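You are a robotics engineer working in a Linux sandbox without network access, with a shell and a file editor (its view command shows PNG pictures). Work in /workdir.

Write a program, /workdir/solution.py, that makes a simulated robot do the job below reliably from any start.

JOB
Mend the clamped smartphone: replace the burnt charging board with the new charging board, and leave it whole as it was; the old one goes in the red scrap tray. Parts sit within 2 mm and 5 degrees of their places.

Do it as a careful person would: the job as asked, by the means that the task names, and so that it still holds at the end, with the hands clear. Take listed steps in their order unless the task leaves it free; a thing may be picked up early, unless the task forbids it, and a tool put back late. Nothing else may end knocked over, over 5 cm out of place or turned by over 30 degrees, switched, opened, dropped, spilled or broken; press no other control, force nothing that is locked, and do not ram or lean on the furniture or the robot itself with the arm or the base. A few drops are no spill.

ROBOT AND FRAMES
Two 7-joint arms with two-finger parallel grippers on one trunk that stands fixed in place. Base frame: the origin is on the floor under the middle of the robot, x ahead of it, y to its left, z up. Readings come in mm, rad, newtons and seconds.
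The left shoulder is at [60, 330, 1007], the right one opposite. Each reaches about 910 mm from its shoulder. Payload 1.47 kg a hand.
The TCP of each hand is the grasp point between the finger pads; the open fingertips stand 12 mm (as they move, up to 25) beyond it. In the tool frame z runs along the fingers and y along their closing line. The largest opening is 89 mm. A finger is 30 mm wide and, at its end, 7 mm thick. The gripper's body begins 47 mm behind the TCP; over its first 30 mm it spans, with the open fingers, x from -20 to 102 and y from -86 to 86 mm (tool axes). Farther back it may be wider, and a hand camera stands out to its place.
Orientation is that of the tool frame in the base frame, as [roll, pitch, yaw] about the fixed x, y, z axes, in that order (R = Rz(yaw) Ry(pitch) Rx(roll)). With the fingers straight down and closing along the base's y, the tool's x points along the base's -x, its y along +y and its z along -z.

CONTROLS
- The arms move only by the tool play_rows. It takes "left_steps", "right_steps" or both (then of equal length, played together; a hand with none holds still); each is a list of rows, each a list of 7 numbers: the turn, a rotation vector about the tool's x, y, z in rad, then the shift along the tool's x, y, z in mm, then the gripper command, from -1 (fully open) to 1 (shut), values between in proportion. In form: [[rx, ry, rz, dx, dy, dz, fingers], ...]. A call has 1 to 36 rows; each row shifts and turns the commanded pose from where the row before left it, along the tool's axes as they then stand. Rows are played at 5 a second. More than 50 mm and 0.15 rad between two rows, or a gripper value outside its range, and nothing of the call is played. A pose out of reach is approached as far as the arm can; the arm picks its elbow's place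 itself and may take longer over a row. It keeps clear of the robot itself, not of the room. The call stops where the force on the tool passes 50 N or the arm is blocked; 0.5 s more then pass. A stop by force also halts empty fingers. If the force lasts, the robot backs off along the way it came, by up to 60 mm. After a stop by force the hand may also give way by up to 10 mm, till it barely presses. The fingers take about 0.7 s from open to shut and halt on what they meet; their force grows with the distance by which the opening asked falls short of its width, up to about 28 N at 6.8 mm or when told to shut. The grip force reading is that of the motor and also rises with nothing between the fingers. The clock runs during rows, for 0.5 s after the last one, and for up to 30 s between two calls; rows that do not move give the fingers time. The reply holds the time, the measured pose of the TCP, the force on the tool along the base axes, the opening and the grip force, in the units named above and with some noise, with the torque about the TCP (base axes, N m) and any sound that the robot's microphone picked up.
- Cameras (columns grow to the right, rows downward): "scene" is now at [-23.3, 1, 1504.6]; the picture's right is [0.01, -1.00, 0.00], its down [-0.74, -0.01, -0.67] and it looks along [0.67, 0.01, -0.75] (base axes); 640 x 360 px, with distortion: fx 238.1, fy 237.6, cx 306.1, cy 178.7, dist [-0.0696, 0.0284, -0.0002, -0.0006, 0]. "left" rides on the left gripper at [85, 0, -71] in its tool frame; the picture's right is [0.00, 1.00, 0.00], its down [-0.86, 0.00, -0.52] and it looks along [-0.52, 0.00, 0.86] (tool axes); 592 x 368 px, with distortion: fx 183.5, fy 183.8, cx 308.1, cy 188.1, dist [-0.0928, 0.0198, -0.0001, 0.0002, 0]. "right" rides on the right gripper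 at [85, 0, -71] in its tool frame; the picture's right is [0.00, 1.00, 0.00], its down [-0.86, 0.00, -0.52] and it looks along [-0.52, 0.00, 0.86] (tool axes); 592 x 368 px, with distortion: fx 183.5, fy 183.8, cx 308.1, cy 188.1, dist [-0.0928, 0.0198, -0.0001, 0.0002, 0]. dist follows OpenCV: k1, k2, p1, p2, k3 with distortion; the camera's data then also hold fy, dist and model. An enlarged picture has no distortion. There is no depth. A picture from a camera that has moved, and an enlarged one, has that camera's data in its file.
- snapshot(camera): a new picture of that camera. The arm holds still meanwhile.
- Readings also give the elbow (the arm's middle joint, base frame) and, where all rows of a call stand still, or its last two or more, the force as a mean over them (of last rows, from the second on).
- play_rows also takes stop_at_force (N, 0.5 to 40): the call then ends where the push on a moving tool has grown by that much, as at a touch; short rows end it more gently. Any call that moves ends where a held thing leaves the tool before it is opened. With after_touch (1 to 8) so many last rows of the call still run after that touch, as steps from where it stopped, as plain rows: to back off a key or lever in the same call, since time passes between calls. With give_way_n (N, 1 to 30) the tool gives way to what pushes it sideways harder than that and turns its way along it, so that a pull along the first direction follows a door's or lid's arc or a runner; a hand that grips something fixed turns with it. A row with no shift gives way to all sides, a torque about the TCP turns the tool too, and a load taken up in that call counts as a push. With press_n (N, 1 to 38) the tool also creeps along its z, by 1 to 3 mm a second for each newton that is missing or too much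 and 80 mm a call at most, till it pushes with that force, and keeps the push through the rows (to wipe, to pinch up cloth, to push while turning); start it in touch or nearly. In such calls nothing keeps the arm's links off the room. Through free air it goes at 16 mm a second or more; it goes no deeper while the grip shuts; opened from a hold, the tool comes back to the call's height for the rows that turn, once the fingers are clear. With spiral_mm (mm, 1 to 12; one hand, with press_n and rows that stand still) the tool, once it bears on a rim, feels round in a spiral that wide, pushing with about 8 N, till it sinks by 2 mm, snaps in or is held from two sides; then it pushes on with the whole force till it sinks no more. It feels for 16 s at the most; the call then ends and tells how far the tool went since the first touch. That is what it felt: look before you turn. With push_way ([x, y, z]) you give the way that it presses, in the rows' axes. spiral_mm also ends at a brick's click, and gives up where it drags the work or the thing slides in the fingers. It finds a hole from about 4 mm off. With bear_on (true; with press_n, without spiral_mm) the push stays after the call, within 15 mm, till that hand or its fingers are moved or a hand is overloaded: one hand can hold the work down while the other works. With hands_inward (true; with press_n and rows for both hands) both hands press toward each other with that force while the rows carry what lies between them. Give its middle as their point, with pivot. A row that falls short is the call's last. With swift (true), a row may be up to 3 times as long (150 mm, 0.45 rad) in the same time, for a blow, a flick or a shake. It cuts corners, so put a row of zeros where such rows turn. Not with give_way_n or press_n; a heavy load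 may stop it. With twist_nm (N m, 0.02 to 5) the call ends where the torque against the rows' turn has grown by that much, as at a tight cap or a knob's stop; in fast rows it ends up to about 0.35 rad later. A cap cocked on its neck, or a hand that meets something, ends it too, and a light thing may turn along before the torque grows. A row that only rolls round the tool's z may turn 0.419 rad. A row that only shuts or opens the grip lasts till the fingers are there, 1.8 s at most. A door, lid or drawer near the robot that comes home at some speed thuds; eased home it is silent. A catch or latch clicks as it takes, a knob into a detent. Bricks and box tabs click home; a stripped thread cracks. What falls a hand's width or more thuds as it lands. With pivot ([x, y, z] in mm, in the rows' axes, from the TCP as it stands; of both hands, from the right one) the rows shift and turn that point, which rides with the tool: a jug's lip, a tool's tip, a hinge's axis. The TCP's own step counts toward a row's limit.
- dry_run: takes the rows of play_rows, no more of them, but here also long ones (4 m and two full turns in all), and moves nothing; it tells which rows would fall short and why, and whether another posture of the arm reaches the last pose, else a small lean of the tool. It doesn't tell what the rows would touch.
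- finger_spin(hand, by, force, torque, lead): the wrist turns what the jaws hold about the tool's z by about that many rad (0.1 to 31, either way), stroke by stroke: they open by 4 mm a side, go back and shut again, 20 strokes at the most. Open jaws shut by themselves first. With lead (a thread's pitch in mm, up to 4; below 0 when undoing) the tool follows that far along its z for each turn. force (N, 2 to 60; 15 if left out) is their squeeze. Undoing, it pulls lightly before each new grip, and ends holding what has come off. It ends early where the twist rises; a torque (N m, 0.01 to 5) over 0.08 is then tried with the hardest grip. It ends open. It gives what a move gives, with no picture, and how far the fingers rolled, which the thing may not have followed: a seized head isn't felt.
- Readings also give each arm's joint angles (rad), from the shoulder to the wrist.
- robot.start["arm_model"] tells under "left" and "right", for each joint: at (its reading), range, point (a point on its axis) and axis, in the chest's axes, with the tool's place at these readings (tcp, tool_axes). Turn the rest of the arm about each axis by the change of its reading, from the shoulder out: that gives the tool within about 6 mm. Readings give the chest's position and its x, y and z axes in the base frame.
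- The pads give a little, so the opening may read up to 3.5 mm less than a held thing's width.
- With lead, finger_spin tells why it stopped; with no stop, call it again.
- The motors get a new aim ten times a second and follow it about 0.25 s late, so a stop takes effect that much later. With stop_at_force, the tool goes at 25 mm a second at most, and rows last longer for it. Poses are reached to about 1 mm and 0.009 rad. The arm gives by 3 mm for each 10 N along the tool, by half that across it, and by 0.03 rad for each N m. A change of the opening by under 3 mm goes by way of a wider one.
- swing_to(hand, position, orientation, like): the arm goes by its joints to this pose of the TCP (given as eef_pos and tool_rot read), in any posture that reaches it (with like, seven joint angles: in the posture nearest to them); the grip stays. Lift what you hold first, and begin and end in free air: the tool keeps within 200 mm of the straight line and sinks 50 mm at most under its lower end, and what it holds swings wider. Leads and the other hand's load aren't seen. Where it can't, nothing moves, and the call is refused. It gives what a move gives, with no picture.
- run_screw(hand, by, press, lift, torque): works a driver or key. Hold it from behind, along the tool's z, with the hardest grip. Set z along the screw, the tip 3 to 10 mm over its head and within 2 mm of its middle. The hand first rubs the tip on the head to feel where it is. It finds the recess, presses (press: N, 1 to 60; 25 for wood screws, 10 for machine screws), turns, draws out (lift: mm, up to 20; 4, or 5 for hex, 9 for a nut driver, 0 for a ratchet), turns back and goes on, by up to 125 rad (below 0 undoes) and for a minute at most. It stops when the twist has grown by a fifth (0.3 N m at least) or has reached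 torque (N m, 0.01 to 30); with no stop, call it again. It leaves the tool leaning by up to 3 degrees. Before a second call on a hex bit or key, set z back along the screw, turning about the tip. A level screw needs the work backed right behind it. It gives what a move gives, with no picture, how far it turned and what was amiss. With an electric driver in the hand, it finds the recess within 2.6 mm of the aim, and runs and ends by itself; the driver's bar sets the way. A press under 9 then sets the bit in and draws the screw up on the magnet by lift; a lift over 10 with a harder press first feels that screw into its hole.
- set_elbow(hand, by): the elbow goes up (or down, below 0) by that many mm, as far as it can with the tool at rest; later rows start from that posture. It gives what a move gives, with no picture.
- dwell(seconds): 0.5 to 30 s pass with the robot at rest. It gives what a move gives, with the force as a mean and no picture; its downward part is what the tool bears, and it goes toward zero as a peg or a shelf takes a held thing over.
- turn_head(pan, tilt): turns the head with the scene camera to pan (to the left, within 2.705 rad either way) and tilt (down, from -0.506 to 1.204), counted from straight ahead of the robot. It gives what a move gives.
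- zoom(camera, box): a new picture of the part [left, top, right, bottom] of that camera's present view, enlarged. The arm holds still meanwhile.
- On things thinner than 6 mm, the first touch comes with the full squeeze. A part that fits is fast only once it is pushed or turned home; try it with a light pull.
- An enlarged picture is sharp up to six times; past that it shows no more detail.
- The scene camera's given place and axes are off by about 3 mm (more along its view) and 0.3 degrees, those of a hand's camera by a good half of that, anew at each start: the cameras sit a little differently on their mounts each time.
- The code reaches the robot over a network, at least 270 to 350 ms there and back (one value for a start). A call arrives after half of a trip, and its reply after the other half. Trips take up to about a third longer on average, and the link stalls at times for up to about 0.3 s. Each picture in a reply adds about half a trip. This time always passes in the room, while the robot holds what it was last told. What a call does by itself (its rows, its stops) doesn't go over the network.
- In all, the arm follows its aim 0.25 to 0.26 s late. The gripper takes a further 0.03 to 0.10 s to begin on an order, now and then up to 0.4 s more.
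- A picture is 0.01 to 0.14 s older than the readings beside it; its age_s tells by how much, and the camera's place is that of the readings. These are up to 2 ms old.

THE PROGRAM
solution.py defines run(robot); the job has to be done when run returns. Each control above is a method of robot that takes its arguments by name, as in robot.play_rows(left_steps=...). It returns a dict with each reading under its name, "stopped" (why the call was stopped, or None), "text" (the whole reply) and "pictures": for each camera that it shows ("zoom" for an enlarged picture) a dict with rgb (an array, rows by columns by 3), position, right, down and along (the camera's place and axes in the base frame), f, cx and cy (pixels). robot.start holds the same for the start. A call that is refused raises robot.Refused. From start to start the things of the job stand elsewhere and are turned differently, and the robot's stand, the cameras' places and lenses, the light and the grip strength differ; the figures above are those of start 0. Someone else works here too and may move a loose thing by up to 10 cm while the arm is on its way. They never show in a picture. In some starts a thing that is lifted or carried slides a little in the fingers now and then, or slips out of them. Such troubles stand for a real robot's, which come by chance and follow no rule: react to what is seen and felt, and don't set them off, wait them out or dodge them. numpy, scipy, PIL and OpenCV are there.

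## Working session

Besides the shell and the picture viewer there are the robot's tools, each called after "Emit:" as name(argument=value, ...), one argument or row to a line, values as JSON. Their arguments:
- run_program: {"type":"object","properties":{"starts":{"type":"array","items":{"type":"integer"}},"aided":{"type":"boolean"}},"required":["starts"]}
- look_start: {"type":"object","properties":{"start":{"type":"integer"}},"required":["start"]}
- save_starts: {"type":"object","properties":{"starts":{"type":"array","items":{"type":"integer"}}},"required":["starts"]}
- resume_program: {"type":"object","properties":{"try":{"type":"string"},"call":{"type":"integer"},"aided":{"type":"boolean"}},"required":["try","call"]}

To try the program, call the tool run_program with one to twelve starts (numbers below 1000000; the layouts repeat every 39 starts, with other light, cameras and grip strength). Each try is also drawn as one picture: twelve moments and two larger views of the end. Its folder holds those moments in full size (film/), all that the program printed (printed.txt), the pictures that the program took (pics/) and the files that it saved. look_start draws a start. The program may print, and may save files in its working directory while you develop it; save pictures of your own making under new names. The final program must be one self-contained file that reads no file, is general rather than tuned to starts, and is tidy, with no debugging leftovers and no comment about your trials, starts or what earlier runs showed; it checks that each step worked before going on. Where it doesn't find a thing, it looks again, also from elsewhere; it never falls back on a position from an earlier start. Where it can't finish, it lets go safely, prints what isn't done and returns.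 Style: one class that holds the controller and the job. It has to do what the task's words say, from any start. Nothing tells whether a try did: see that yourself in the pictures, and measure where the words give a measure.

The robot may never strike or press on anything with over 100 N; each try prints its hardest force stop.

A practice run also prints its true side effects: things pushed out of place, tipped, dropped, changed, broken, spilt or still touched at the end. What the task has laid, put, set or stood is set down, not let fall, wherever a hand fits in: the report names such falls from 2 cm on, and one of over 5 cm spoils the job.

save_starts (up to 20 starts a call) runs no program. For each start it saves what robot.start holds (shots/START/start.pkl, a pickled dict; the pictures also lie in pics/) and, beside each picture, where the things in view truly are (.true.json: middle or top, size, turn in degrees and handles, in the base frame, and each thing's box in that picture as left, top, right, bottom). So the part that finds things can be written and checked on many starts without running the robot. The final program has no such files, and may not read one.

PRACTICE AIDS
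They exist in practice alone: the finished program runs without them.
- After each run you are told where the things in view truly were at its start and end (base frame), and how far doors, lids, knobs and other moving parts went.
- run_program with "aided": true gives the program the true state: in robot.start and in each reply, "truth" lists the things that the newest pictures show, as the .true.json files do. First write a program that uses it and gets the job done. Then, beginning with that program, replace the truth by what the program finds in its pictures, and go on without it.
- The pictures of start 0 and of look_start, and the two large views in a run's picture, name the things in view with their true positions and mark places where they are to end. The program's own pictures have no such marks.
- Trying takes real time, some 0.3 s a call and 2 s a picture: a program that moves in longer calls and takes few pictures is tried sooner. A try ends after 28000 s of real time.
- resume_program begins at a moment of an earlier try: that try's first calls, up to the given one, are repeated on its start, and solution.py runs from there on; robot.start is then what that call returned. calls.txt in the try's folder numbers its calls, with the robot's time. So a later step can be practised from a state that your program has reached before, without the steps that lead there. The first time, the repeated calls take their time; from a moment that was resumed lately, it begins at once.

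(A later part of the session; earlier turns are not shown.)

```bash
cd /workdir && cat src/c_vision.py
```

```text
# ---------------------------------------------------------------- vision

FAINTEST_EDGE = np.array([0.05, 0.05, 0.04, 0.15, 0.05])


def colour_maps(rgb):
    """How yellow, green, dark brown, light and red each pixel is."""
    r, g, b = cv2.split(cv2.GaussianBlur(rgb.astype(np.float32), (0, 0), 0.8))
    total = r + g + b + 40
    return [(np.minimum(r, g) - b) / total, (g - np.maximum(r, b)) / total,
            np.minimum(r - b, 2.2 * (g - b)) / total * 250 / (total + 50), np.log(total), (r - 2 * g) / total]


def stated_camera(picture):
    camera = frame(picture['position'])
    camera[:3, :3] = Rotation.from_matrix(np.transpose([picture[k] for k in ('right', 'down', 'along')])).as_matrix()
    return camera


def make_view(picture, camera, covers=()):
    """An undistorted picture with its camera's pose and the things (pose, box) that may hide others."""
    return Record(rgb=picture['rgb'], maps=colour_maps(picture['rgb']), f=picture['f'], camera=camera, covers=covers,
                  middle=np.array([picture['cx'], picture['cy']]))


def zoom_box(lens, camera, point, span):
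    """The part of a camera's wide picture that shows span mm round a point."""
    local = apply(inverse(camera), point)
    ray = local[:2] / local[2]
    squared = min(ray @ ray, 3.0)
    middle = [lens['cx'], lens['cy']] + lens['f'] * ray * (1 + lens['dist'][0] * squared + lens['dist'][1] * squared ** 2)
    size = np.array(lens['rgb'].shape[1::-1]) - 1
    half = size / 2 * np.clip(lens['f'] * span / local[2] / size[1], 1 / 6, 1)
    middle = np.clip(middle, half, size - half)
    return [int(round(edge)) for edge in (*(middle - half), *(middle + half))]


def pixels(view, points, camera=None):
    camera = view.camera if camera is None else camera
    local = (points - camera[:3, 3]) @ camera[:3, :3]
    return view.middle + view.f * local[..., :2] / local[..., 2:]


def on_plane(view, places, height):
    """Where the rays through these pixels meet a level plane."""
    places = np.asarray(places, float)
    rays = np.concatenate([(places - view.middle) / view.f, np.ones_like(places[..., :1])], -1) @ view.camera[:3, :3].T
    return view.camera[:3, 3] + rays * (height - view.camera[2, 3]) / rays[..., 2:]


def sample(image, places):
    return cv2.remap(image, places.astype(np.float32), None, cv2.INTER_LINEAR, borderMode=cv2.BORDER_REPLICATE)


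def next_to_plate(board, points, eye):
    """A board's edges stand out only where its plain plate shows next to them."""
    jack, plate, socket = board.solids
    beside = points - board.edges[:, 7:] * np.c_[board.edges[:, 4:6], np.zeros(len(points))]
    beside += (beside - eye) * (beside[:, 2:] - 1).clip(0) / (eye[2] - beside[:, 2:])
    plain = (box_distance(plate, beside) < 0.01) & ~hidden_by(jack, beside, eye) & ~hidden_by(socket, beside, eye)
    return plain | (board.edges[:, 6] == LIGHT)


def visible_edges(view, shape, pose, covers=()):
    """The edge points that the view shows of the shape in this pose: their rows, points, pixels and normals in the picture."""
    eye = view.camera[:3, 3]
    local_eye = apply(inverse(pose), eye)
    from_above = local_eye[2] > 0
    edges = shape.edges if from_above else shape.back
    facing = ((local_eye[:2] - edges[:, :2]) * edges[:, 4:6]).sum(1) > 0
    points = np.c_[edges[:, :2], np.where(facing, edges[:, 3], edges[:, 2])]
    world = apply(pose, points)
    places = pixels(view, world)
    seen = ((places > 3) & (places < np.array(view.rgb.shape[1::-1]) - 4)).all(1)
    if from_above and len(shape.solids) > 1:
        seen &= next_to_plate(shape, points, local_eye)
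    for where, solid in [(pose, solid) for solid in shape.solids] + list(view.covers) + list(covers):
        seen &= ~hidden_by(solid, apply(inverse(where), world), apply(inverse(where), eye))
    along = pixels(view, world + np.c_[-edges[:, 5], edges[:, 4], 0 * edges[:, 0]] @ pose[:3, :3].T) - places
    normals = np.c_[-along[:, 1], along[:, 0]] / np.linalg.norm(along, axis=1, keepdims=True) * (1 if from_above else -1)
    return edges[seen], points[seen], places[seen], normals[seen]


def match_edges(view, shape, pose, reach, covers=()):
    """Look for the shape's visible edges up to reach mm from where the pose puts them."""
    edges, points, places, normals = visible_edges(view, shape, pose, covers)
    scale = view.f / np.linalg.norm(apply(pose, shape.centre) - view.camera[:3, 3])
    half = int(np.ceil(reach * scale)) + 1
    steps = np.arange(-half - 2, half + 3)
    profiles = np.zeros((len(edges), len(steps)))
    for colour in np.unique(edges[:, 6]).astype(int):
        rows = edges[:, 6] == colour
        profiles[rows] = sample(view.maps[colour], places[rows, None] + steps[:, None] * normals[rows, None])
        profiles[rows] *= edges[rows, 7:] / FAINTEST_EDGE[colour]
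    offset, strength = steepest_drop(profiles, 1 - 0.4 * (steps[2:-2] / half) ** 2)
    found = strength > 1.3
    places = sharpened(view, (places + offset[:, None] * normals)[found], normals[found], edges[found, 6] == LIGHT)
    return Record(view=view, points=points[found], normals=normals[found], scale=scale, tried=len(edges), places=places)


def steepest_drop(profiles, favour=1.0):
    """For each profile: how far from its middle it drops most, and by how much."""
    drop = profiles[:, :-4] + profiles[:, 1:-3] - profiles[:, 3:-1] - profiles[:, 4:]
    best = 1 + np.argmax((drop * favour)[:, 1:-1], 1)
    before, peak, after = (drop[np.arange(len(best)), best + k] for k in (-1, 0, 1))
    return best - drop.shape[1] // 2 + np.clip((after - before) / np.maximum(2 * (2 * peak - before - after), 1e-6), -1, 1), peak


def sharpened(view, places, normals, by_light):
    """Colour ratios put an edge too far towards its darker side; this finds it again in the plain colours."""
    if not len(places):
        return places
    colours = sample(view.rgb, places[:, None] + np.arange(-5, 6)[:, None] * normals[:, None]).astype(float)
    contrast = colours[:, 2] - colours[:, -3]
    contrast -= ~by_light[:, None] * contrast.mean(1, keepdims=True)
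    return places + steepest_drop(np.einsum('nsc,nc->ns', colours, contrast))[0][:, None] * normals


def edge_errors(match, pose, camera=None):
    return ((pixels(match.view, apply(pose, match.points), camera) - match.places) * match.normals).sum(1) / match.scale


def solve(errors, values, spread, tolerance, rounds=2):
    """Robust least squares for values that are expected within spread of zero."""
    for _ in range(rounds):
        now = errors(values)
        slopes = np.transpose([(errors(values + 1e-4 * unit) - now) / 1e-4 for unit in np.eye(len(values))])
        weights = 1 / (1 + (now / tolerance) ** 2) ** 2 / 0.3 ** 2
        values = values - np.linalg.solve(slopes.T @ (slopes * weights[:, None]) + np.diag(spread ** -2.0),
                                          slopes.T @ (weights * now) + values / spread ** 2)
    return values


def fit_pose(views, shape, guess, spread, reach=3.0, covers=()):
    """Fit the shape's edges to the views. Gives the pose and the share of edges that bear it out.
    Of several views, each may have its camera a little off its place."""
    def poses(values):
        pose = nudged(guess, values[:6], shape.centre)
        return [frame(view.camera[:3, :3] @ off) @ pose for view, off in zip(views, values[6:].reshape(-1, 3))] or [pose]

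    def errors(values):
        return np.concatenate([edge_errors(match, pose) for match, pose in zip(matches, poses(values))])

    spread = np.array([*spread, *[0.3, 0.3, 1.5] * len(views) * (len(views) > 1)], float)
    values = np.zeros(len(spread))
    for width in np.geomspace(reach, 0.6, 5):
        matches = [match_edges(view, shape, pose, width, covers) for view, pose in zip(views, poses(values))]
        values = solve(errors, values, spread, 0.6 * width)
    shares = [(abs(edge_errors(match, pose)) < max(0.3, 0.7 / match.scale)).sum() / max(match.tried, 0.4 * len(shape.edges))
              for match, pose in zip(matches, poses(values))]
    return Record(pose=nudged(guess, values[:6], shape.centre), share=min(shares), matches=matches)


def blobs(view, colour, level):
    """The outlines, in pixels, of the regions that have more of a colour than this level."""
    mask = cv2.morphologyEx((view.maps[colour] > level).astype(np.uint8), cv2.MORPH_OPEN, np.ones((2, 2)))
    return [c[:, 0] for c in cv2.findContours(mask, cv2.RETR_EXTERNAL, cv2.CHAIN_APPROX_NONE)[0] if len(c) > 8]


def footprint(view, contour, height):
    """Middle, (width, length) and the long side's direction of a blob that lies at this height."""
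    corners = cv2.boxPoints(cv2.minAreaRect(on_plane(view, contour, height)[:, :2].astype(np.float32)))
    short, long = sorted([corners[1] - corners[0], corners[2] - corners[1]], key=np.linalg.norm)
    return np.append(corners.mean(0), height), np.linalg.norm([short, long], axis=1), np.arctan2(long[1], long[0])


def guesses(view, part, floor):
    """Poses for the part that blobs of its mark's colour and size suggest, if it lies on this floor."""
    mark, known = part.mark, []
    for contour in (c for level in mark.levels for c in blobs(view, mark.colour, level)):
        middle, size, direction = footprint(view, contour, floor + mark.middle[2] - bounds(part)[0, 2])
        if np.all(abs(np.log((size + 1e-3) / mark.size)) < 0.4) and all(np.linalg.norm(middle - other) > 2 for other in known):
            known.append(middle)
            for quarter in range(1, 5, 2 if mark.size[1] > 2 * mark.size[0] else 1):
                yield flat(middle, direction + quarter * np.pi / 2) @ frame(-np.array(mark.middle))


def phone_guesses(view, floor):
    """Poses for the phone that pairs of yellow patches, the ringer's and the clip's, suggest."""
    first, second = ringer().mark, clip().mark
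    between = np.subtract(second.middle, first.middle)
    for level in first.levels:
        patches = [footprint(view, contour, floor + SEAT + first.middle[2]) for contour in blobs(view, YELLOW, level)]
        for (large, large_size, _), (small, small_size, _) in itertools.permutations([p for p in patches if 3 < p[1][0] and p[1][1] < 16], 2):
            way = small - large
            if abs(np.linalg.norm(way) - np.linalg.norm(between)) < 4 and large_size.prod() > small_size.prod():
                yield flat(large, np.arctan2(way[1], way[0]) - np.arctan2(between[1], between[0])) @ frame(-np.array(first.middle))


def best_fit(view, shape, poses, spread, least=0.55):
    """The fit that the view bears out best, starting from each of the poses; None if there is no good one."""
    fits = [fit_pose([view], shape, pose, spread, 0.08 * np.ptp(shape.edges[:, :2], axis=0).max() + 0.5) for pose in poses]
    return max((fit for fit in fits if fit.share > least), key=lambda fit: fit.share, default=None)


def tray_in(view, floor):
    """The pose of the largest red thing in the view and whether it shows the tray's whole size."""
    contours = sorted(blobs(view, RED, 0.12), key=cv2.contourArea, reverse=True)
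    pieces = [(contour, footprint(view, contour, floor + 12)) for contour in contours[:6]]
    pieces = [(contour, middle) for contour, (middle, size, _) in pieces if 8 < size[0] and size[1] < 170]
    if not pieces:
        return None, False
    near = np.vstack([contour for contour, middle in pieces if np.linalg.norm(middle - pieces[0][1]) < 90])
    middle, size, direction = footprint(view, near, floor + 12)
    return flat([*middle[:2], floor], direction + np.pi / 2), bool(np.all(abs(size - TRAY_SIZE - 8) < 20))


def plan_view(views, floor, area, scale):
    """Pictures from one viewpoint joined into one that looks straight down on an area, x up and y to the left."""
    (near, right), (far, left) = area
    eye = views[0].camera[:3, 3]
    x, y = np.meshgrid(np.arange(far, near, -1 / scale), np.arange(left, right, -1 / scale), indexing='ij')
    rgb, depth = np.zeros(x.shape + (3,), np.uint8), np.full(x.shape, -np.inf)
    for view in views:
        places = pixels(view, np.stack([x, y, np.full(x.shape, floor)], -1))
        inside = np.minimum(places, view.rgb.shape[1::-1] - places).min(-1)
        rgb[inside > depth] = sample(view.rgb, places)[inside > depth]
        depth = np.maximum(depth, inside)
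    picture = dict(rgb=rgb, f=scale * (eye[2] - floor), cx=scale * (left - eye[1]), cy=scale * (far - eye[0]))
    return make_view(picture, downward(eye, np.pi / 2))


def search(view, part, place, radius, floor, count):
    """Try the part in every attitude within a radius of a place; the poses whose edges agree best with the view."""
    @functools.lru_cache
    def contrast(colour, direction):
        along, across = (abs(k) if n else k for n, k in enumerate(
            slopes[colour] @ (np.cos(angle), np.sin(angle)) for angle in (direction * np.pi / 8, (direction + 4) * np.pi / 8)))
        return cv2.GaussianBlur(cv2.dilate(np.clip(along - across, 0, 1).astype(np.float32), np.ones((2, 2))), (3, 3), 0)

    margin = radius + 50
    plan = plan_view([view], floor + 10, place[:2] + np.array([[-margin], [margin]]), 1.0)
    slopes = [-3 * np.dstack(np.gradient(image)[::-1]) / faintest for image, faintest in zip(plan.maps, FAINTEST_EDGE)]
    extent, found = bounds(part), []
    tilts = [(0, 0, 0), (np.pi, 0, 0)] + [sign * axis * angle for angle in np.radians([22, 45, 75, 105, 135, 158])
                                          for axis in np.eye(3)[:2] for sign in (1, -1)]
    for tilt, yaw, support in itertools.product(tilts, np.radians(np.arange(0, 360, 10)), (floor + 1, floor + 17)):
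        pose = flat((0, 0, 0), yaw) @ frame(turn=tilt)
        pose[:3, 3] = (*place[:2], support + abs(pose[2, :3]) @ np.ptp(extent, axis=0) / 2)
        edges, _, places, normals = (each[::3] for each in visible_edges(plan, part, pose @ frame(-extent.mean(0))))
        directions = np.round(np.arctan2(*(normals * edges[:, 7:]).T[::-1]) * 8 / np.pi).astype(int) % 16
        score = np.zeros((2 * radius, 2 * radius), np.float32)
        for colour, direction, (column, row) in zip(edges[:, 6].astype(int), directions, np.round(places - radius).astype(int).clip(0, 100)):
            score += contrast(colour, direction)[row:row + 2 * radius, column:column + 2 * radius]
        _, best, _, shift = cv2.minMaxLoc(score)
        pose[:3, 3] = on_plane(plan, pixels(plan, pose[:3, 3]) + shift - radius, pose[2, 3])
        found.append((best / max(len(edges), 0.15 * len(part.edges)), pose))
    poses = []
    for _, pose in sorted(found, key=lambda each: -each[0]):
        if len(poses) < count and all(np.linalg.norm((pose - other)[:3, 3]) / 15 + np.linalg.norm(turn_between(pose, other)) > 0.7 for other in poses):
            poses.append(pose)
    return [pose @ frame(-extent.mean(0)) for pose in poses]


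def read_bench(view, phone):
    """From the plan view: the bare parts of the bench, the leaflet's face and the wooden rest, in the phone's frame."""
    x, y = np.meshgrid(np.arange(-160, 241.0), np.arange(-440, 441.0), indexing='ij')
    rgb = cv2.GaussianBlur(sample(view.rgb, pixels(view, apply(phone, np.stack([x, y, 0 * x - SEAT], -1)))).astype(np.float32), (0, 0), 1.5)
    colour = np.log((rgb + 8) / (np.median(rgb[(abs(x + 65) < 30) & (abs(y) < 200)], axis=0) + 8))
    light, warmth, green = colour.mean(-1), colour[..., 0] - colour[..., 2], colour[..., 1] - colour[..., [0, 2]].mean(-1)
    bare = (abs(light) < 0.55) & (abs(warmth) < 0.17) & (abs(green) < 0.1)
    bare = cv2.morphologyEx(bare.astype(np.uint8), cv2.MORPH_CLOSE, np.ones((11, 11)))

    def regions(mask):
        return [np.c_[x[c[:, 0, 1], 0], y[0, c[:, 0, 0]]].astype(np.float32) for c in
                cv2.findContours(cv2.morphologyEx(mask.astype(np.uint8), cv2.MORPH_OPEN, np.ones((3, 3))), cv2.RETR_EXTERNAL, cv2.CHAIN_APPROX_NONE)[0]]

    paper = (light > 0.15) & (warmth < -0.1) & (x > 130) & (abs(y) > 85) & (abs(y) < 300)
    columns = paper.sum(0) > 8
    foot, slant = CLAMP[0][1, 0], 0.0
    if columns.sum() > 100:
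        edge = theilslopes(x[paper.argmax(0), 0][columns], y[0, columns], method='joint')
        foot, slant = edge.intercept, edge.slope
    rests = []
    for region in regions((warmth > 0.3) & (green > -0.25)):
        middle, size, angle = cv2.minAreaRect(region)
        if 18 < min(size) < 42 and 40 < max(size) < 125 and box_distance(CLAMP[0], np.array([[*middle, -15]]))[0] > 0:
            rests.append((flat([*middle, -SEAT], np.radians(angle)), box(-size[0] / 2, size[0] / 2, -size[1] / 2, size[1] / 2, 0, 8)))
    leaflet = flat((foot - 2, 0, -SEAT), -np.arctan(slant)) @ frame(turn=(0, LEAFLET_LEAN, 0)), box(0, 100, -300, 300, -50, 400)
    front = x[np.argmax(bare[:, abs(y[0]) < 250].mean(1) > 0.6), 0]
    return Record(bare=bare, corner=np.array([x[0, 0], y[0, 0]]), front=front, back=foot, things=[leaflet] + rests)
```

```bash
cd /workdir && sed -n 1,420p src/d_job.py
```

```text
# ---------------------------------------------------------------- the controller and the job

CARRY = 15.0       # loads and fingertips travel this far above the seat
HOVER = 20.0       # the last look before a grip is taken from this far above it
ATTEMPTS = 12
ANYWHERE = [8, 8, 8, 0.25, 0.25, 0.25]
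LEVEL = [8, 8, 8, 0.01, 0.01, 0.25]


class PhoneRepair:
    """Drives the arms and does the job. A step that goes wrong raises RuntimeError and is tried anew."""

    def __init__(self, robot):
        self.robot = robot
        self.reading = start = robot.start
        self.lens = start['pictures']
        self.aim = {hand: self.tool(hand) for hand in SIDE}    # estimate of the commanded pose, which rows count from
        self.arrivals = {hand: 0 for hand in SIDE}             # how many readings that estimate rests on
        self.asked = {hand: self.gap(hand) for hand in SIDE}
        self.mount = {hand: inverse(self.tool(hand)) @ stated_camera(self.lens[hand]) for hand in SIDE}
        self.shoulder = {hand: np.add(start['chest position'], start['arm_model'][hand]['point'][0]) for hand in SIDE}
        self.ringer, self.clip = ringer(), clip()
        self.old = board('burnt board', BROWN, (0.1, 0.14, 0.18, 0.24))
        self.new = board('new board', GREEN, (0.05, 0.1))
        self.parts = [self.ringer, self.clip, self.old, self.new]
        self.patches = Record(edges=np.vstack([self.ringer.edges, self.clip.edges]), solids=[], centre=np.array([10, -5, 6.0]))
        self.floor = BENCH
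        self.scene_error = np.eye(4)
        self.phone = self.tray = self.bench = self.fitter = None
        self.at_work = None    # the one hand that is over the bench
        self.held = None
        self.blocked = []      # places on the bench where something unseen was in the way
        self.snapped = False

    # ------------------------------------------------------------ moving

    def tool(self, hand):
        pose = frame(self.reading[hand + '_eef_pos'])
        pose[:3, :3] = Rotation.from_euler('xyz', self.reading[hand + '_tool_rot']).as_matrix()
        return pose

    def gap(self, hand):
        return self.reading[hand + '_finger_gap']

    def play(self, hand, steps, **options):
        fingers = float(np.clip(1 - 2 * self.asked[hand] / FULL_GAP, -1, 1))
        rows = [[*map(float, step), fingers] for step in steps]
        for first in range(0, len(rows), 36):
            self.reading = self.robot.play_rows(**{hand + '_steps': rows[first:first + 36]}, **options)
            self.snapped |= 'snap' in self.reading['text']
            if self.reading['stopped']:
                return self.reading['stopped']
        return None

    def set_fingers(self, hand, gap):
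        if abs(gap - self.asked[hand]) > 0.1:
            self.asked[hand] = gap
            if self.play(hand, np.zeros((4, 6))):
                self.reset_aim(hand)

    def reset_aim(self, hand):
        self.aim[hand], self.arrivals[hand] = self.tool(hand), 0

    def glide(self, hand, *poses, pace=40.0, touch=None, gain=None):
        """Move straight through the poses. With touch (N), stop at a contact and tell whether there was one.
        A share (gain) of what the hand misses the last pose by is made up for in later moves."""
        steps, start = [], self.aim[hand]
        for pose in poses:
            turn, shift = turn_between(start, pose), pose[:3, 3] - start[:3, 3]
            count = int(max(1, np.ceil(np.linalg.norm(shift) / pace), np.ceil(np.linalg.norm(turn) / 0.14)))
            steps += [[*turn / count, *shift / count @ (start @ frame(turn=turn * k / count))[:3, :3]] for k in range(count)]
            start = pose
        stopped = self.play(hand, steps + [np.zeros(6)] * 2, **({'stop_at_force': touch} if touch else {}))
        now, end = self.tool(hand), poses[-1]
        if stopped and 'as was asked' in stopped:
            way = shift / np.linalg.norm(shift)
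            self.aim[hand] = frame(way * min(0, (now - end)[:3, 3] @ way)) @ end
            return True
        miss = np.r_[apply(inverse(end), now[:3, 3]), turn_between(end, now)]
        if stopped or np.linalg.norm(miss[:3]) > (8 if self.arrivals[hand] else 25) or np.linalg.norm(miss[3:]) > 0.08:
            self.reset_aim(hand)
            raise RuntimeError(f'the {hand} hand did not arrive: {stopped or "out of reach"}')
        self.arrivals[hand] += 1
        self.aim[hand] = nudged(end, miss * (max(0.2, 1 / self.arrivals[hand]) if gain is None else gain))
        return False

    def stretch(self, hand, pose):
        """How far the wrist is from the shoulder; it lies behind the tool and off its axis."""
        arm = apply(pose, (0, 0, -247)) - self.shoulder[hand]
        across = arm - pose[:3, 2] * (arm @ pose[:3, 2])
        return np.linalg.norm(arm - 76 * across / np.linalg.norm(across))

    def heading(self, hand, pose):
        """The tool's yaw, counted within the single turn that the wrist allows, and how near it is to an end."""
        way = pose[:2, 3] - self.shoulder[hand][:2]
        bearing = np.arctan2(way[1], way[0])
        roll = SIDE[hand] * (yaw_of(pose) - bearing) % (2 * np.pi)
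        return bearing + SIDE[hand] * roll, min(roll, 2 * np.pi - roll)

    def reaches(self, hand, pose):
        return max(self.stretch(hand, raised(pose, up)) for up in (0, 40)) < STRETCH and self.heading(hand, pose)[1] > 0.25

    def within_reach(self, hand, pose):
        way = np.append(self.shoulder[hand][:2] - pose[:2, 3], 0)
        return frame(way / np.linalg.norm(way) * 1.1 * max(0, self.stretch(hand, pose) - STRETCH)) @ pose

    def lowest(self, hand, pose):
        """The height of the lowest point of the hand and its load."""
        points = hand_points(round(self.gap(hand)))
        if self.held:
            points = np.vstack([points, apply(self.held.pose, box_points(bounds(self.held.part), 100))])
        return apply(pose, points)[:, 2].min()

    def aloft(self, hand, pose):
        return raised(pose, max(0, self.floor + SEAT + CARRY - self.lowest(hand, pose)))

    def lane(self, hand, pose):
        """The nearest place where the hand can turn freely, clear of the leaflet and the bench's end."""
        place = apply(inverse(self.phone), pose[:3, 3])
        shift = apply(self.phone, np.minimum(place, (self.bench.back - 135, 200, np.inf))) - pose[:3, 3]
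        return self.within_reach(hand, frame(shift) @ pose)

    def travel(self, hand, target):
        """Rise, go to the target or to the place above it at carrying height, and turn on the way."""
        if self.at_work != hand:
            self.park()
            self.at_work = hand
            self.glide(hand, self.gateway(hand))
        start, target = self.aloft(hand, self.aim[hand]), self.aloft(hand, target)
        if start[2, 3] > self.aim[hand][2, 3] + 1:
            self.glide(hand, start, pace=12)
        swing = self.heading(hand, target)[0] - self.heading(hand, start)[0]
        poses = []
        if abs(swing) > 0.15 or np.linalg.norm(turn_between(start, target)) > 0.15:
            first, last = self.lane(hand, start), self.lane(hand, target)
            lean = turn_between(first, flat((0, 0, 0), -swing) @ last)
            for share in np.linspace(0, 1, 2 + int(abs(swing) / 0.55)):
                pose = flat((0, 0, 0), share * swing) @ first @ frame(turn=share * lean)
                pose[:3, 3] = first[:3, 3] + share * (last - first)[:3, 3]
                poses.append(self.aloft(hand, self.within_reach(hand, pose)))
        self.glide(hand, *poses, target, pace=30 if self.held else 45)

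    def gateway(self, hand):
        """Where a hand passes, high up, between its parking place and the bench."""
        return downward((500, self.phone[1, 3] + 100 * SIDE[hand], 1010), SIDE[hand] * np.pi / 2)

    def parking(self, hand):
        return downward((380, 380 * SIDE[hand], 1050), SIDE[hand] * np.pi / 2)

    def park(self):
        if self.at_work:
            hand = self.at_work
            self.travel(hand, self.gateway(hand))
            self.glide(hand, self.parking(hand))
            self.at_work = None

    def clear_view(self):
        """Bring both arms into the elbow-up posture and out of the scene camera's way."""
        for hand, side in SIDE.items():
            pose = downward((440, 240 * side, 1030), side * np.pi / 2)
            try:
                self.reading = self.robot.swing_to(hand=hand, position=pose[:3, 3].tolist(), like=ELBOW_UP,
                                                   orientation=Rotation.from_matrix(pose[:3, :3]).as_euler('xyz').tolist())
                self.reset_aim(hand)
            except self.robot.Refused as refusal:
                print(f'The {hand} arm keeps its posture: {refusal}')
            self.glide(hand, self.parking(hand))

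    def ease(self, hand, target, points, tolerance, touch):
        """Come down on the target, and hop on it until these points of the tool are within the tolerance
        (sideways, up and down). Tells whether it ended at a contact instead."""
        for attempt in range(7):
            if attempt:
                self.glide(hand, raised(target, 2.5), gain=0)
            if self.glide(hand, target, pace=2, touch=touch, gain=0.6):
                return True
            miss = apply(self.tool(hand), points) - apply(target, points)
            if np.linalg.norm(miss[:, :2], axis=1).max() < tolerance[0] * (1 + attempt / 8) and abs(miss[:, 2]).max() < tolerance[1]:
                break
        return False

    # ------------------------------------------------------------ looking

    def look(self, hand, point, span):
        """An enlarged picture from the hand's camera that shows span mm round a point."""
        tool = self.tool(hand)
        camera = tool @ self.mount[hand]
        picture = self.robot.zoom(camera=hand, box=zoom_box(self.lens[hand], camera, point, span))['pictures']['zoom']
        margin = np.array([[-0.7], [0.7]])
        covers = [(tool, solid + margin) for solid in finger_boxes(self.gap(hand))] + [(self.phone, pin) for pin in PINS]
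        return make_view(picture, camera, covers)

    def look_at(self, hand, part, pose, extra=0.0):
        return self.look(hand, apply(pose, part.centre), 1.15 * np.ptp(bounds(part), axis=0).max() + extra)

    def look_from_above(self, hand, point, height, span):
        self.travel(hand, self.lane(hand, downward(point + (-45, 0, height), SIDE[hand] * np.pi / 2)))
        return self.look(hand, point, span)

    def survey(self):
        """A plan view of the bench from the scene camera."""
        self.park()
        lens, views = self.lens['scene'], []
        for point in itertools.product((570, 790), (-400, -90, 220), [self.floor]):
            picture = self.robot.zoom(camera='scene', box=zoom_box(lens, stated_camera(lens), point, 0))['pictures']['zoom']
            views.append(make_view(picture, self.scene_error @ stated_camera(picture)))
        return plan_view(views, self.floor, ((440, -600), (900, 480)), 1.5)

    def on_bench(self, pose):
        return self.bench.front < apply(inverse(self.phone), pose[:3, 3])[0] < self.bench.back

    def hints(self, view, part):
        """Where the view suggests that the part is, the likeliest place first."""
        poses = [pose for pose in guesses(view, part, self.floor + 4) if self.on_bench(pose)]
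        fits = [fit_pose([view], part, pose, LEVEL, 3.0) for pose in poses]
        places = []
        for fit in sorted(fits, key=lambda fit: -fit.share):
            if all(np.linalg.norm(apply(fit.pose, part.mark.middle) - apply(other, part.mark.middle)) > 15 for other in places):
                places.append(fit.pose)
        return places[:3]

    def find_workplace(self):
        """Find the phone, the tray and the new board, then measure the bench's height and both hand cameras."""
        for _ in range(3):
            view = self.survey()
            fits = [best_fit(view, self.patches, [pose], [5, 5, 0.1, 0.001, 0.001, 0.2]) for pose in phone_guesses(view, self.floor)]
            if any(fits):
                break
            self.look_elsewhere()
        else:
            raise RuntimeError('the phone is nowhere to be seen')
        self.phone = rough = min((fit.pose for fit in fits if fit), key=lambda pose: pose[0, 3])
        self.bench = read_bench(view, self.phone)
        self.tray = tray_in(view, self.floor)[0]
        self.new.pose = next(iter(self.hints(view, self.new)), None)
        self.fitter, helper = sorted(SIDE, key=lambda hand: self.stretch(hand, downward(apply(self.phone, (20, -5, 25)))))
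        self.feel_bench(helper)
        self.calibrate((helper, self.fitter))
        self.scene_error = frame((*(self.phone - rough)[:2, 3], 0)) @ self.scene_error
        self.ringer.pose = self.clip.pose = self.old.pose = self.phone

    def look_elsewhere(self):
        """Turn the head a little further towards the middle of the bench."""
        pan, tilt = self.reading['head pan, tilt']
        self.reading = self.robot.turn_head(pan=pan - 0.15 * np.sign(pan + 0.1), tilt=tilt)
        self.lens = dict(self.lens, scene=self.robot.snapshot(camera='scene')['pictures']['scene'])

    def feel_bench(self, hand):
        """Touch a bare place with the fingertips to learn the bench's true height."""
        poses = (downward(spot + (0, 0, fingertip(20)), SIDE[hand] * np.pi / 2) for spot in self.spots((-65, 100 * SIDE[hand])))
        pose = next((pose for pose in poses if self.reaches(hand, pose) and self.is_bare(pose, box(-30, 30, -35, 35, 0, 0))), None)
        if pose is not None:
            self.travel(hand, pose)
            self.set_fingers(hand, 20)
            if self.glide(hand, raised(pose, 6), pace=8, touch=3) or self.glide(hand, raised(pose, -10), pace=1.5, touch=3):
                self.floor = self.lowest(hand, self.tool(hand)) + 0.15
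                self.phone = flat((*self.phone[:2, 3], self.floor + SEAT), yaw_of(self.phone))
            self.glide(hand, raised(pose, 45))

    def view_patches(self, hand):
        """The edges of the ringer and the clip as the hand's camera sees them from all round."""
        matches, middle = [], apply(self.phone, self.patches.centre)
        for quarters, x, y, height in ((1, 0, 0, 120), (0.05, 0, 0, 55), (1, 0, 0, 55), (1, -60, 0, 70), (2, -40, 0, 70), (2, 0, 0, 55),
                                       (2.9, 0, 0, 55), (2, 0, 40, 110)):
            place = middle + (x, y * SIDE[hand], height)
            self.travel(hand, self.within_reach(hand, downward(place, SIDE[hand] * quarters * np.pi / 2)))
            self.set_fingers(hand, 80)
            view = self.look(hand, middle, 62 if matches else 85)
            fit = best_fit(view, self.patches, phone_guesses(view, self.floor), LEVEL, 0.7)
            if fit:
                matches += fit.matches
                middle = middle if len(matches) > 1 else np.append(apply(fit.pose, self.patches.centre)[:2], middle[2])
        if len(matches) < 4:
            raise RuntimeError(f'the {hand} camera does not show the ringer and the clip')
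        return matches

    def calibrate(self, hands):
        """Solve for the phone's pose and for each camera's place on its hand."""
        def errors(values):
            phone = nudged(self.phone, values[0:6], self.patches.centre)
            return np.concatenate([edge_errors(match, phone, nudged(match.view.camera, step))
                                   for seen, step in zip(matches, values[6:].reshape(-1, 6)) for match in seen])

        matches = [self.view_patches(hand) for hand in hands]
        spread = np.array([20, 20, 0.01, 1e-4, 1e-4, 0.2] + [4, 4, 4, 0.005, 0.005, 0.005] * len(hands))
        values = np.zeros(len(spread))
        for tolerance in (30, 1, 0.3):
            values = solve(errors, values, spread, tolerance, 3)
        if np.median(abs(errors(values))) > 0.35:
            raise RuntimeError('the pictures of the hand cameras do not agree')
        self.phone = nudged(self.phone, values[:6], self.patches.centre)
        for hand, step in zip(hands, values[6:].reshape(-1, 6)):
            self.mount[hand] = nudged(self.mount[hand], step)

    def hand_for(self, part, wanted):
        """The wanted hand if the part is within its reach, else the nearer one."""
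        above = downward(apply(part.pose, part.solids[0].mean(0)) + (0, 0, 25))
        return wanted if self.stretch(wanted, above) < STRETCH else min(SIDE, key=lambda hand: self.stretch(hand, above))

    def places_to_try(self, part, wanted):
        """Where the part was last; then what a look round from high above that place suggests; then the scene camera."""
        if part.pose is not None:
            last, hand = part.pose, self.hand_for(part, wanted)
            yield last
            yield from self.hints(self.look_from_above(hand, apply(last, part.centre), 190, 290), part)
        yield from self.hints(self.survey(), part)

    def find(self, part, wanted):
        """Look for the part until a close picture shows it. Gives the hand that took the picture, and the picture."""
        for pose in self.places_to_try(part, wanted):
            hand = self.hand_for(Record(pose=pose, solids=part.solids), wanted)
            view = self.look_from_above(hand, apply(pose, part.centre), 85, np.ptp(bounds(part), axis=0).max() + 45)
            fit = best_fit(view, part, [pose], ANYWHERE, 0.7) or best_fit(view, part, guesses(view, part, self.floor + 8), ANYWHERE)
            if fit and self.on_bench(fit.pose):
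                part.pose = self.at_rest(part, fit.pose, [view], 4.0)
                return hand, view
        raise RuntimeError(f'the {part.name} is not to be seen')

    def at_rest(self, part, pose, views, doubt):
        """A part that seems to lie level on the bench or on its seat does so: fit it again at just that height."""
        centre = apply(pose, part.centre)
        for base in (self.floor - bounds(part)[0, 2], self.floor + SEAT):
            if abs(centre[2] - part.centre[2] - base) < doubt and lean_of(pose) < (0.2 if part.snaps else 0.045):
                place = on_plane(views[-1], pixels(views[-1], centre), base + part.centre[2])
                fit = fit_pose(views[-1:], part, flat(place, yaw_of(pose)) @ frame(-part.centre), [2, 2, 0.01, 1e-4, 1e-4, 0.1], 1.0)
                if fit.share > 0.55:
                    return fit.pose
        return pose

    def misfit(self, part, pose):
        """How far the part's holes are from their pins."""
        return np.linalg.norm(apply(pose, part.holes) - apply(self.phone, part.holes), axis=1).max()

    # ------------------------------------------------------------ planning

    def is_clear(self, part, tool, gaps, room):
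        """Whether the hand, at these openings, keeps this much room from everything but the part."""
        points = np.vstack([apply(tool, hand_points(round(gap))) for gap in gaps])
        things = [(self.phone, solid) for solid in CLAMP] + [(self.phone @ pose, solid) for pose, solid in self.bench.things]
        things += [(other.pose, solid) for other in self.parts if other is not part and other.pose is not None for solid in other.solids]
        things += [(self.tray, solid) for solid in TRAY_WALLS if self.tray is not None]
        return points[:, 2].min() > self.floor + min(room, 0.2) and all(
            box_distance(solid, apply(inverse(pose), points)).min() > room for pose, solid in things)

    def has_room(self, hand, part, tool, grip, room):
        return self.reaches(hand, tool) and self.is_clear(part, tool, (grip.width, grip.opening), room)

    def plan_grip(self, hand, part, goal, shunned):
        """The best grip that the hand reaches and has room for, if possible one that also serves at the goal."""
        def feasible(grip):
            tool = part.pose @ grip.tool
            own = apply(grip.tool, hand_points(round(grip.width)))
            return (self.reaches(hand, tool) and not any(np.allclose(grip.tool, other, atol=0.3) for other in shunned)
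                    and all(box_distance(solid, own).min() > 0.4 for solid in part.solids[1:])
                    and (grip.seating and self.misfit(part, part.pose) < 1.5
                         or self.is_clear(part, tool, (grip.width, grip.opening), 0.7)))

        usual = sorted(seating_grips(part), key=lambda grip: (
            goal == 'seat' and not self.reaches(hand, self.phone @ grip.tool), -self.heading(hand, part.pose @ grip.tool)[1]))
        return next(filter(feasible, usual), None) or next(filter(feasible, other_grips(part)), None)

    def spots(self, near):
        """Points of the bench, the nearest to a place in the phone's frame first."""
        grid = np.array(list(itertools.product(np.arange(self.bench.front + 45, 20, 8), np.arange(-260, 221, 8), [-SEAT])))
        return apply(self.phone, grid[np.argsort(np.linalg.norm((grid[:, :2] - near) * (2, 1), axis=1))])

    def is_bare(self, pose, area, part=None):
        """Whether the bench is free under a box."""
        points = apply(pose, box_points(area * (1, 1, 0), 5))
        cells = np.round(apply(inverse(self.phone), points)[:, :2] - self.bench.corner).astype(int)
        taken = [(other.pose, bounds(other)) for other in self.parts if other is not part and other.pose is not None] + self.blocked
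        return self.bench.bare[tuple(np.clip(cells, 0, np.array(self.bench.bare.shape) - 1).T)].all() and all(
            box_distance(solid, apply(inverse(where), points)).min() > 10 for where, solid in taken)

    # ------------------------------------------------------------ handling

    def pick(self, part, goal, shunned):
        """Find the part, grip it, lift it and see how it lies in the hand."""
        hand, first = self.find(part, self.hand_at(goal))
        for _ in range(3):
            grip = self.plan_grip(hand, part, goal, shunned)
            if grip is None:
                shunned.clear()
                raise RuntimeError(f'there is no room to grip the {part.name}')
            planned = part.pose
            self.set_fingers(hand, grip.opening)
            self.travel(hand, planned @ raised(grip.tool, HOVER))
            if self.aim[hand][2, 3] > (planned @ raised(grip.tool, HOVER))[2, 3] + 3:
                self.glide(hand, planned @ raised(grip.tool, HOVER), pace=5, touch=4)
            views = [first, self.look_at(hand, part, planned, 12)]
            fit = fit_pose(views, part, planned, ANYWHERE, 2.5)
            if fit.share < 0.4:
                raise RuntimeError(f'the {part.name} is no longer where it was')
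            part.pose = self.at_rest(part, fit.pose, views, 1.8)
            if np.linalg.norm(apply(part.pose, grip.tool[:3, 3]) - apply(planned, grip.tool[:3, 3])) < 3:
                break
        target, tips = part.pose @ grip.tool, [(0, 0, fingertip(grip.width))]
        if not self.ease(hand, part.pose @ raised(grip.tool, 6), tips, (1.0, 1.5), touch=4):
            self.ease(hand, target, tips, (0.8, 0.45), touch=3)
        if apply(inverse(target), self.tool(hand)[:3, 3])[2] < -1.0:
            shunned.append(grip.tool)
            raise RuntimeError(f'the fingers met something beside the {part.name}')
        self.held = Record(part=part, hand=hand, grip=grip, pose=self.centred(part, grip, inverse(self.tool(hand)) @ part.pose))
        self.set_fingers(hand, grip.width - SQUEEZE)
        self.check_hold()
        self.glide(hand, part.pose @ raised(inverse(part.pose) @ self.aim[hand], 8), pace=2)
        self.check_hold()

    @staticmethod
    def centred(part, grip, pose):
        """The part's pose in the hand once the closing pads have squared it and pushed it to the middle."""
        across = pose[:3, grip.axis] * np.sign(pose[1, grip.axis])
        middle = apply(pose, part.solids[0].mean(0))
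        return frame(middle * (1, 0, 1), np.cross(across, (0, 1, 0))) @ frame(-middle) @ pose

    def check_hold(self):
        """Raise unless the fingers are as far apart as the held part is wide."""
        held = self.held
        held.part.pose = self.tool(held.hand) @ held.pose
        if not -3.2 < self.gap(held.hand) - held.grip.width < 1.5:
```

```bash
cd /workdir && sed -n 420,900p src/d_job.py; cat dev/hook.py
```

```text
        if not -3.2 < self.gap(held.hand) - held.grip.width < 1.5:
            raise RuntimeError(f'the {held.part.name} is not properly between the fingers')

    def look_in_hand(self):
        """Measure how the held part lies in the hand; it may have slid across the pads or turned between them."""
        held = self.held
        self.check_hold()
        tool = self.tool(held.hand)
        view = self.look_at(held.hand, held.part, tool @ held.pose, 6)
        order = [0, 1, 2, 3, 4, 5] if held.grip.axis else [1, 0, 2, 4, 3, 5]
        fit = fit_pose([view], held.part, tool @ held.pose, np.array([2, 0.5, 0.03, 0.004, 0.004, 0.02])[order], 2.0)
        if fit.share < 0.7:
            fit = max(fit, fit_pose([view], held.part, tool @ held.pose, np.array([4, 0.5, 2, 0.02, 0.2, 0.02])[order], 4.0),
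                      key=lambda each: each.share)
        if fit.share < 0.55:
            raise RuntimeError(f'the {held.part.name} has shifted in the fingers')
        held.pose = inverse(tool) @ fit.pose

    def carry(self, pose):
        """Take the held part to the place above this pose."""
        self.travel(self.held.hand, pose @ inverse(self.held.pose))
        self.check_hold()

    def let_go(self):
        held, self.held = self.held, None
        self.set_fingers(held.hand, max(held.grip.opening, self.gap(held.hand) + 4))
        self.glide(held.hand, raised(self.aim[held.hand], HOVER), pace=7)

    def lower(self, pose):
        """Lower the held part to this pose until it is borne, and let go of it there."""
        held = self.held
        target = pose @ inverse(held.pose)
        if not self.glide(held.hand, raised(target, 4), pace=5, touch=3):
            self.glide(held.hand, raised(target, -3), pace=1.5, touch=2.5, gain=0)
        self.check_hold()
        if (self.tool(held.hand) - target)[2, 3] > 6:
            self.blocked.append((pose, bounds(held.part)))
            raise RuntimeError(f'something is under the {held.part.name}')
        held.part.pose = pose
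        self.let_go()

    def set_aside(self, taker):
        """Lay the held part on a bare place of the bench from which the taker can pick it up."""
        part, hand = self.held.part, self.held.hand
        area = bounds(part) + np.array([[-14], [14]])
        near = (-62, -10 + 45 * SIDE[taker] * (1 if part.snaps else -1))
        for spot, yaw in itertools.product(self.spots(near), (0, np.pi, np.pi / 2, -np.pi / 2)):
            pose = flat(spot, yaw_of(self.phone) + yaw) @ frame(-np.append(part.centre[:2], bounds(part)[0, 2]))
            if (self.is_bare(pose, area, part) and self.has_room(hand, part, pose @ inverse(self.held.pose), self.held.grip, 4)
                    and any(self.has_room(taker, part, pose @ grip.tool, grip, 4) for grip in seating_grips(part))):
                self.carry(pose)
                self.lower(pose)
                return
        raise RuntimeError(f'there is no free place for the {part.name}')

    def scrap(self):
        """Lay the held part in the tray, looking on the way for where that now stands."""
        part, hand = self.held.part, self.held.hand
        for _ in range(4):
            pose = self.place_in_tray()
            self.carry(pose)
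            tray, whole = tray_in(self.look(hand, self.tray[:3, 3], 500), self.floor)
            if tray is None:
                self.tray = None
                raise RuntimeError('the tray is no longer where it was')
            self.tray = tray
            if whole and np.all(abs(apply(inverse(tray) @ pose, box_points(bounds(part), 100))[:, :2]) < np.array(TRAY_SIZE) / 2 - 12):
                self.lower(pose)
                return
        raise RuntimeError('the tray is not properly in sight')

    def place_in_tray(self):
        """A pose in the tray that the hand reaches, with the hand well away from the bench's end."""
        held, options = self.held, []
        for x, y, yaw in itertools.product((0, -10, 10), (0, -5, 5), (0, np.pi)):
            pose = self.tray @ flat((x, y, TRAY_FLOOR), yaw)
            tool = pose @ inverse(held.pose)
            if self.reaches(held.hand, tool) and self.is_clear(held.part, tool, [held.grip.opening], 4):
                options.append((apply(tool, hand_points(10))[:, 1].max() + 2 * np.hypot(x, y), pose))
        if not options:
            raise RuntimeError(f'the {held.hand} hand cannot lay the {held.part.name} in the tray this way')
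        return min(options, key=lambda option: option[0])[1]

    def seat(self):
        """Set the held part on its pins, push it home and let go."""
        held = self.held
        part, hand = held.part, held.hand
        self.carry(self.phone)
        travel_on_pins = PIN_TOP - bounds(part)[0, 2]
        for attempt in range(5):
            self.look_in_hand()
            target = self.phone @ inverse(held.pose)
            if not (self.reaches(hand, target) and self.is_clear(part, target, (held.grip.width, held.grip.opening), -0.3)):
                raise RuntimeError(f'the {part.name} lies badly in the fingers')
            self.snapped = False
            if not self.ease(hand, raised(target, travel_on_pins + 1.5), apply(held.pose, part.holes), (0.35, 1.0), touch=2.5):
                self.glide(hand, raised(target, -1.3), pace=1, touch=3, gain=0)
                if part.snaps and not self.snapped and (self.tool(hand) - target)[2, 3] < 2:
                    self.glide(hand, raised(target, -3), pace=0.7, touch=7, gain=0)
            self.check_hold()
            if self.snapped or (self.tool(hand) - target)[2, 3] < 1.2:
                part.pose = self.phone
                self.let_go()
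                return
            self.glide(hand, raised(target, travel_on_pins + 5), pace=4)
        raise RuntimeError(f'the {part.name} does not go onto its pins')

    def check_seated(self, part):
        covers = [(self.phone, other.solids[0]) for other in (self.clip, self.ringer)
                  if not part.snaps and self.misfit(other, other.pose) < 1]
        fit = fit_pose([self.look_at(self.fitter, part, self.phone, 10)], part, self.phone, [3, 3, 0.01, 1e-3, 1e-3, 0.1], 2.0, covers)
        if fit.share < 0.55 or self.misfit(part, fit.pose) > 1.3:
            raise RuntimeError(f'the {part.name} does not sit in its place')

    def check_scrapped(self):
        hand = self.at_work
        view = self.look_from_above(hand, self.tray[:3, 3], 130, 190)
        tray, whole = tray_in(view, self.floor)
        fit = best_fit(view, self.old, [self.old.pose, *guesses(view, self.old, self.floor + TRAY_FLOOR)], ANYWHERE, 0.45)
        if not (fit and whole and np.all(abs(apply(inverse(tray), fit.pose[:3, 3])) < (*np.divide(TRAY_SIZE, 2), 18))):
            raise RuntimeError('the burnt board is not to be seen in the tray')
        self.old.pose = fit.pose

    def hand_at(self, goal):
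        return min(SIDE, key=lambda hand: self.stretch(hand, downward(self.tray[:3, 3]))) if goal == 'tray' else self.fitter

    def recover(self):
        """After a setback: lay down what is still held, else open the fingers, and rise."""
        held = self.held
        if held and self.gap(held.hand) > held.grip.width - 3.2:
            self.set_aside(held.hand)
        elif held:
            held.part.pose = self.tool(held.hand) @ held.pose
            self.let_go()

    def bring(self, part, goal):
        """Take a part to its goal ('bench', 'tray' or 'seat'), by way of the bench if the hand or grip has to change."""
        shunned = []
        for _ in range(ATTEMPTS):
            try:
                self.recover()
                if goal == 'tray' and self.tray is None:
                    self.tray = tray_in(self.survey(), self.floor)[0]
                    if self.tray is None:
                        self.look_elsewhere()
                        continue
                self.pick(part, goal, shunned)
                taker = self.hand_at(goal)
                if goal == 'bench':
                    self.set_aside(taker)
                    return
                if self.held.hand != taker or not self.held.grip.seating:
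                    self.set_aside(taker)
                elif goal == 'tray':
                    self.scrap()
                    self.check_scrapped()
                    return
                else:
                    self.seat()
                    self.check_seated(part)
                    return
            except (RuntimeError, self.robot.Refused) as setback:
                print(f'Setback: {setback}')
        raise RuntimeError(f'no success with the {part.name}')

    # ------------------------------------------------------------ the job

    def run(self):
        steps = [('take the ringer out', self.ringer, 'bench'), ('take the flex clip out', self.clip, 'bench'),
                 ('put the burnt board in the scrap tray', self.old, 'tray'), ('fit the new board', self.new, 'seat'),
                 ('refit the flex clip', self.clip, 'seat'), ('refit the ringer', self.ringer, 'seat')]
        try:
            self.clear_view()
            self.find_workplace()
            while steps:
                self.bring(*steps[0][1:])
                print('Done:', steps.pop(0)[0])
        except (RuntimeError, self.robot.Refused) as failure:
            print(f'Stopping: {failure}. Not done: {", ".join(step[0] for step in steps)}.')
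        self.finish()

    def finish(self):
        """Lay down whatever is still held and take the hands away."""
        for _ in range(3):
            try:
                self.recover()
                self.park()
                return
            except (RuntimeError, self.robot.Refused) as setback:
                print(f'Setback while taking the hands away: {setback}')


def run(robot):
    PhoneRepair(robot).run()


# ---- development logging
np.set_printoptions(suppress=True, precision=2, linewidth=250)
def _p(T): return f'{T[:3,3]} y{np.degrees(yaw_of(T)):.1f} l{np.degrees(lean_of(T)):.1f}'
_NAMES = {'ringer': 'black ringer module', 'flex clip': 'steel flex clip', 'new board': 'new charging board', 'burnt board': 'burnt charging board'}
_truth = {}
_calls = []
class _Spy:
    def __init__(s, r): s.r = r; s.start = r.start; s.Refused = r.Refused; s.n = 0; s.job = None
    def __getattr__(s, name):
        def call(**kw):
            s.n += 1; out = getattr(s.r, name)(**kw)
            if name not in ('zoom', 'snapshot'): _calls.append((s.n, name, kw, {k: v for k, v in out.items() if k not in ('pictures', 'truth')}))
            for t in out.get('truth', []) or []: _truth[t['name']] = t
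            extra = [l[:110] for l in out['text'].split('\n') if l.startswith(('heard', 'stopped', 'row')) or 'short' in l]
            if extra and name != 'zoom': print(f'   #{s.n} t{out.get("clock")}', extra)
            if name == 'zoom' and kw['camera'] != 'scene':
                import pickle; j = s.job; h = kw['camera']
                pickle.dump(dict(out['pictures']['zoom'], tool=j.tool(h), mount=j.mount[h], gap=j.gap(h), hand=h, phone=j.phone, held=j.held and (j.held.part.name, j.held.pose)), open(f'v{s.n:03d}.pkl', 'wb'))
            return out
        return call
def _tr(part):
    t = _truth.get(_NAMES[part.name]); return t and (t['centre'], t['yaw'], t['tilt'])
_fit = fit_pose
_log = []
def fit_pose(views, shape, guess, spread, reach=3.0, covers=()):
    f = _fit(views, shape, guess, spread, reach, covers); _log.append(round(float(f.share), 2)); return f
def _wrap(name, show):
    inner = getattr(PhoneRepair, name)
    def outer(self, *a, **k):
        before = self.held and self.held.pose.copy(); n0 = len(_log)
        try: r = inner(self, *a, **k)
        except RuntimeError as e:
            print(f'#{self.robot.n} {name} raised', _log[n0:][-8:], self.at_work and (_p(self.tool(self.at_work)), self.gap(self.at_work))); raise
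        print(f'#{self.robot.n} t{self.reading["clock"]} {name}', show(self, a, r, before), _log[n0:][-8:] or ''); return r
    setattr(PhoneRepair, name, outer)
def _mid(p): return apply(p.pose, bounds(p).mean(0))
_wrap('feel_bench', lambda s, a, r, b: s.floor)
_wrap('calibrate', lambda s, a, r, b: (a, _p(s.phone), [s.mount[h][:3, 3] for h in a[0]]))
_wrap('find', lambda s, a, r, b: (a[0].name, r[0], _p(a[0].pose), _mid(a[0]), _tr(a[0])))
_wrap('plan_grip', lambda s, a, r, b: r and (r.seating, r.axis, r.lean, round(r.area), _p(a[1].pose @ r.tool), round(s.stretch(a[0], a[1].pose @ r.tool))))
_wrap('pick', lambda s, a, r, b: (s.gap(s.held.hand), 'off', apply(s.held.grip.tool @ s.held.pose, a[0].centre) - a[0].centre, s.reading[s.held.hand + '_joint angles']))
_wrap('at_rest', lambda s, a, r, b: (_p(a[1]), '->', _p(r)))
_wrap('ease', lambda s, a, r, b: (r, 'miss', (apply(s.tool(a[0]), a[2]) - apply(a[1], a[2])).ravel()))
_wrap('look_in_hand', lambda s, a, r, b: ('moved', apply(inverse(b) @ s.held.pose, s.held.part.centre) - s.held.part.centre, np.degrees(turn_between(b, s.held.pose)), apply(s.tool(s.held.hand) @ s.held.pose, bounds(s.held.part).mean(0)), _tr(s.held.part)))
_wrap('check_seated', lambda s, a, r, b: _tr(a[0]))
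_wrap('check_scrapped', lambda s, a, r, b: (_p(s.tray), _p(s.old.pose), _tr(s.old)))
_lg = PhoneRepair.let_go
def _let_go(s):
    h = s.held; print('   let go at', _p(inverse(s.phone) @ s.tool(h.hand) @ h.pose), 'F', s.reading[h.hand + '_ft_force'], 'gap', s.gap(h.hand), 'snap', s.snapped); _lg(s)
PhoneRepair.let_go = _let_go
def run(robot):
    spy = _Spy(robot); spy.job = job = PhoneRepair(spy)
    try: job.run()
    finally:
        import pickle; pickle.dump((_calls, {k: v for k, v in robot.start.items() if k != 'pictures'}), open('calls.pkl', 'wb'))
        for _ in range(12): print(' ' * 200)
```

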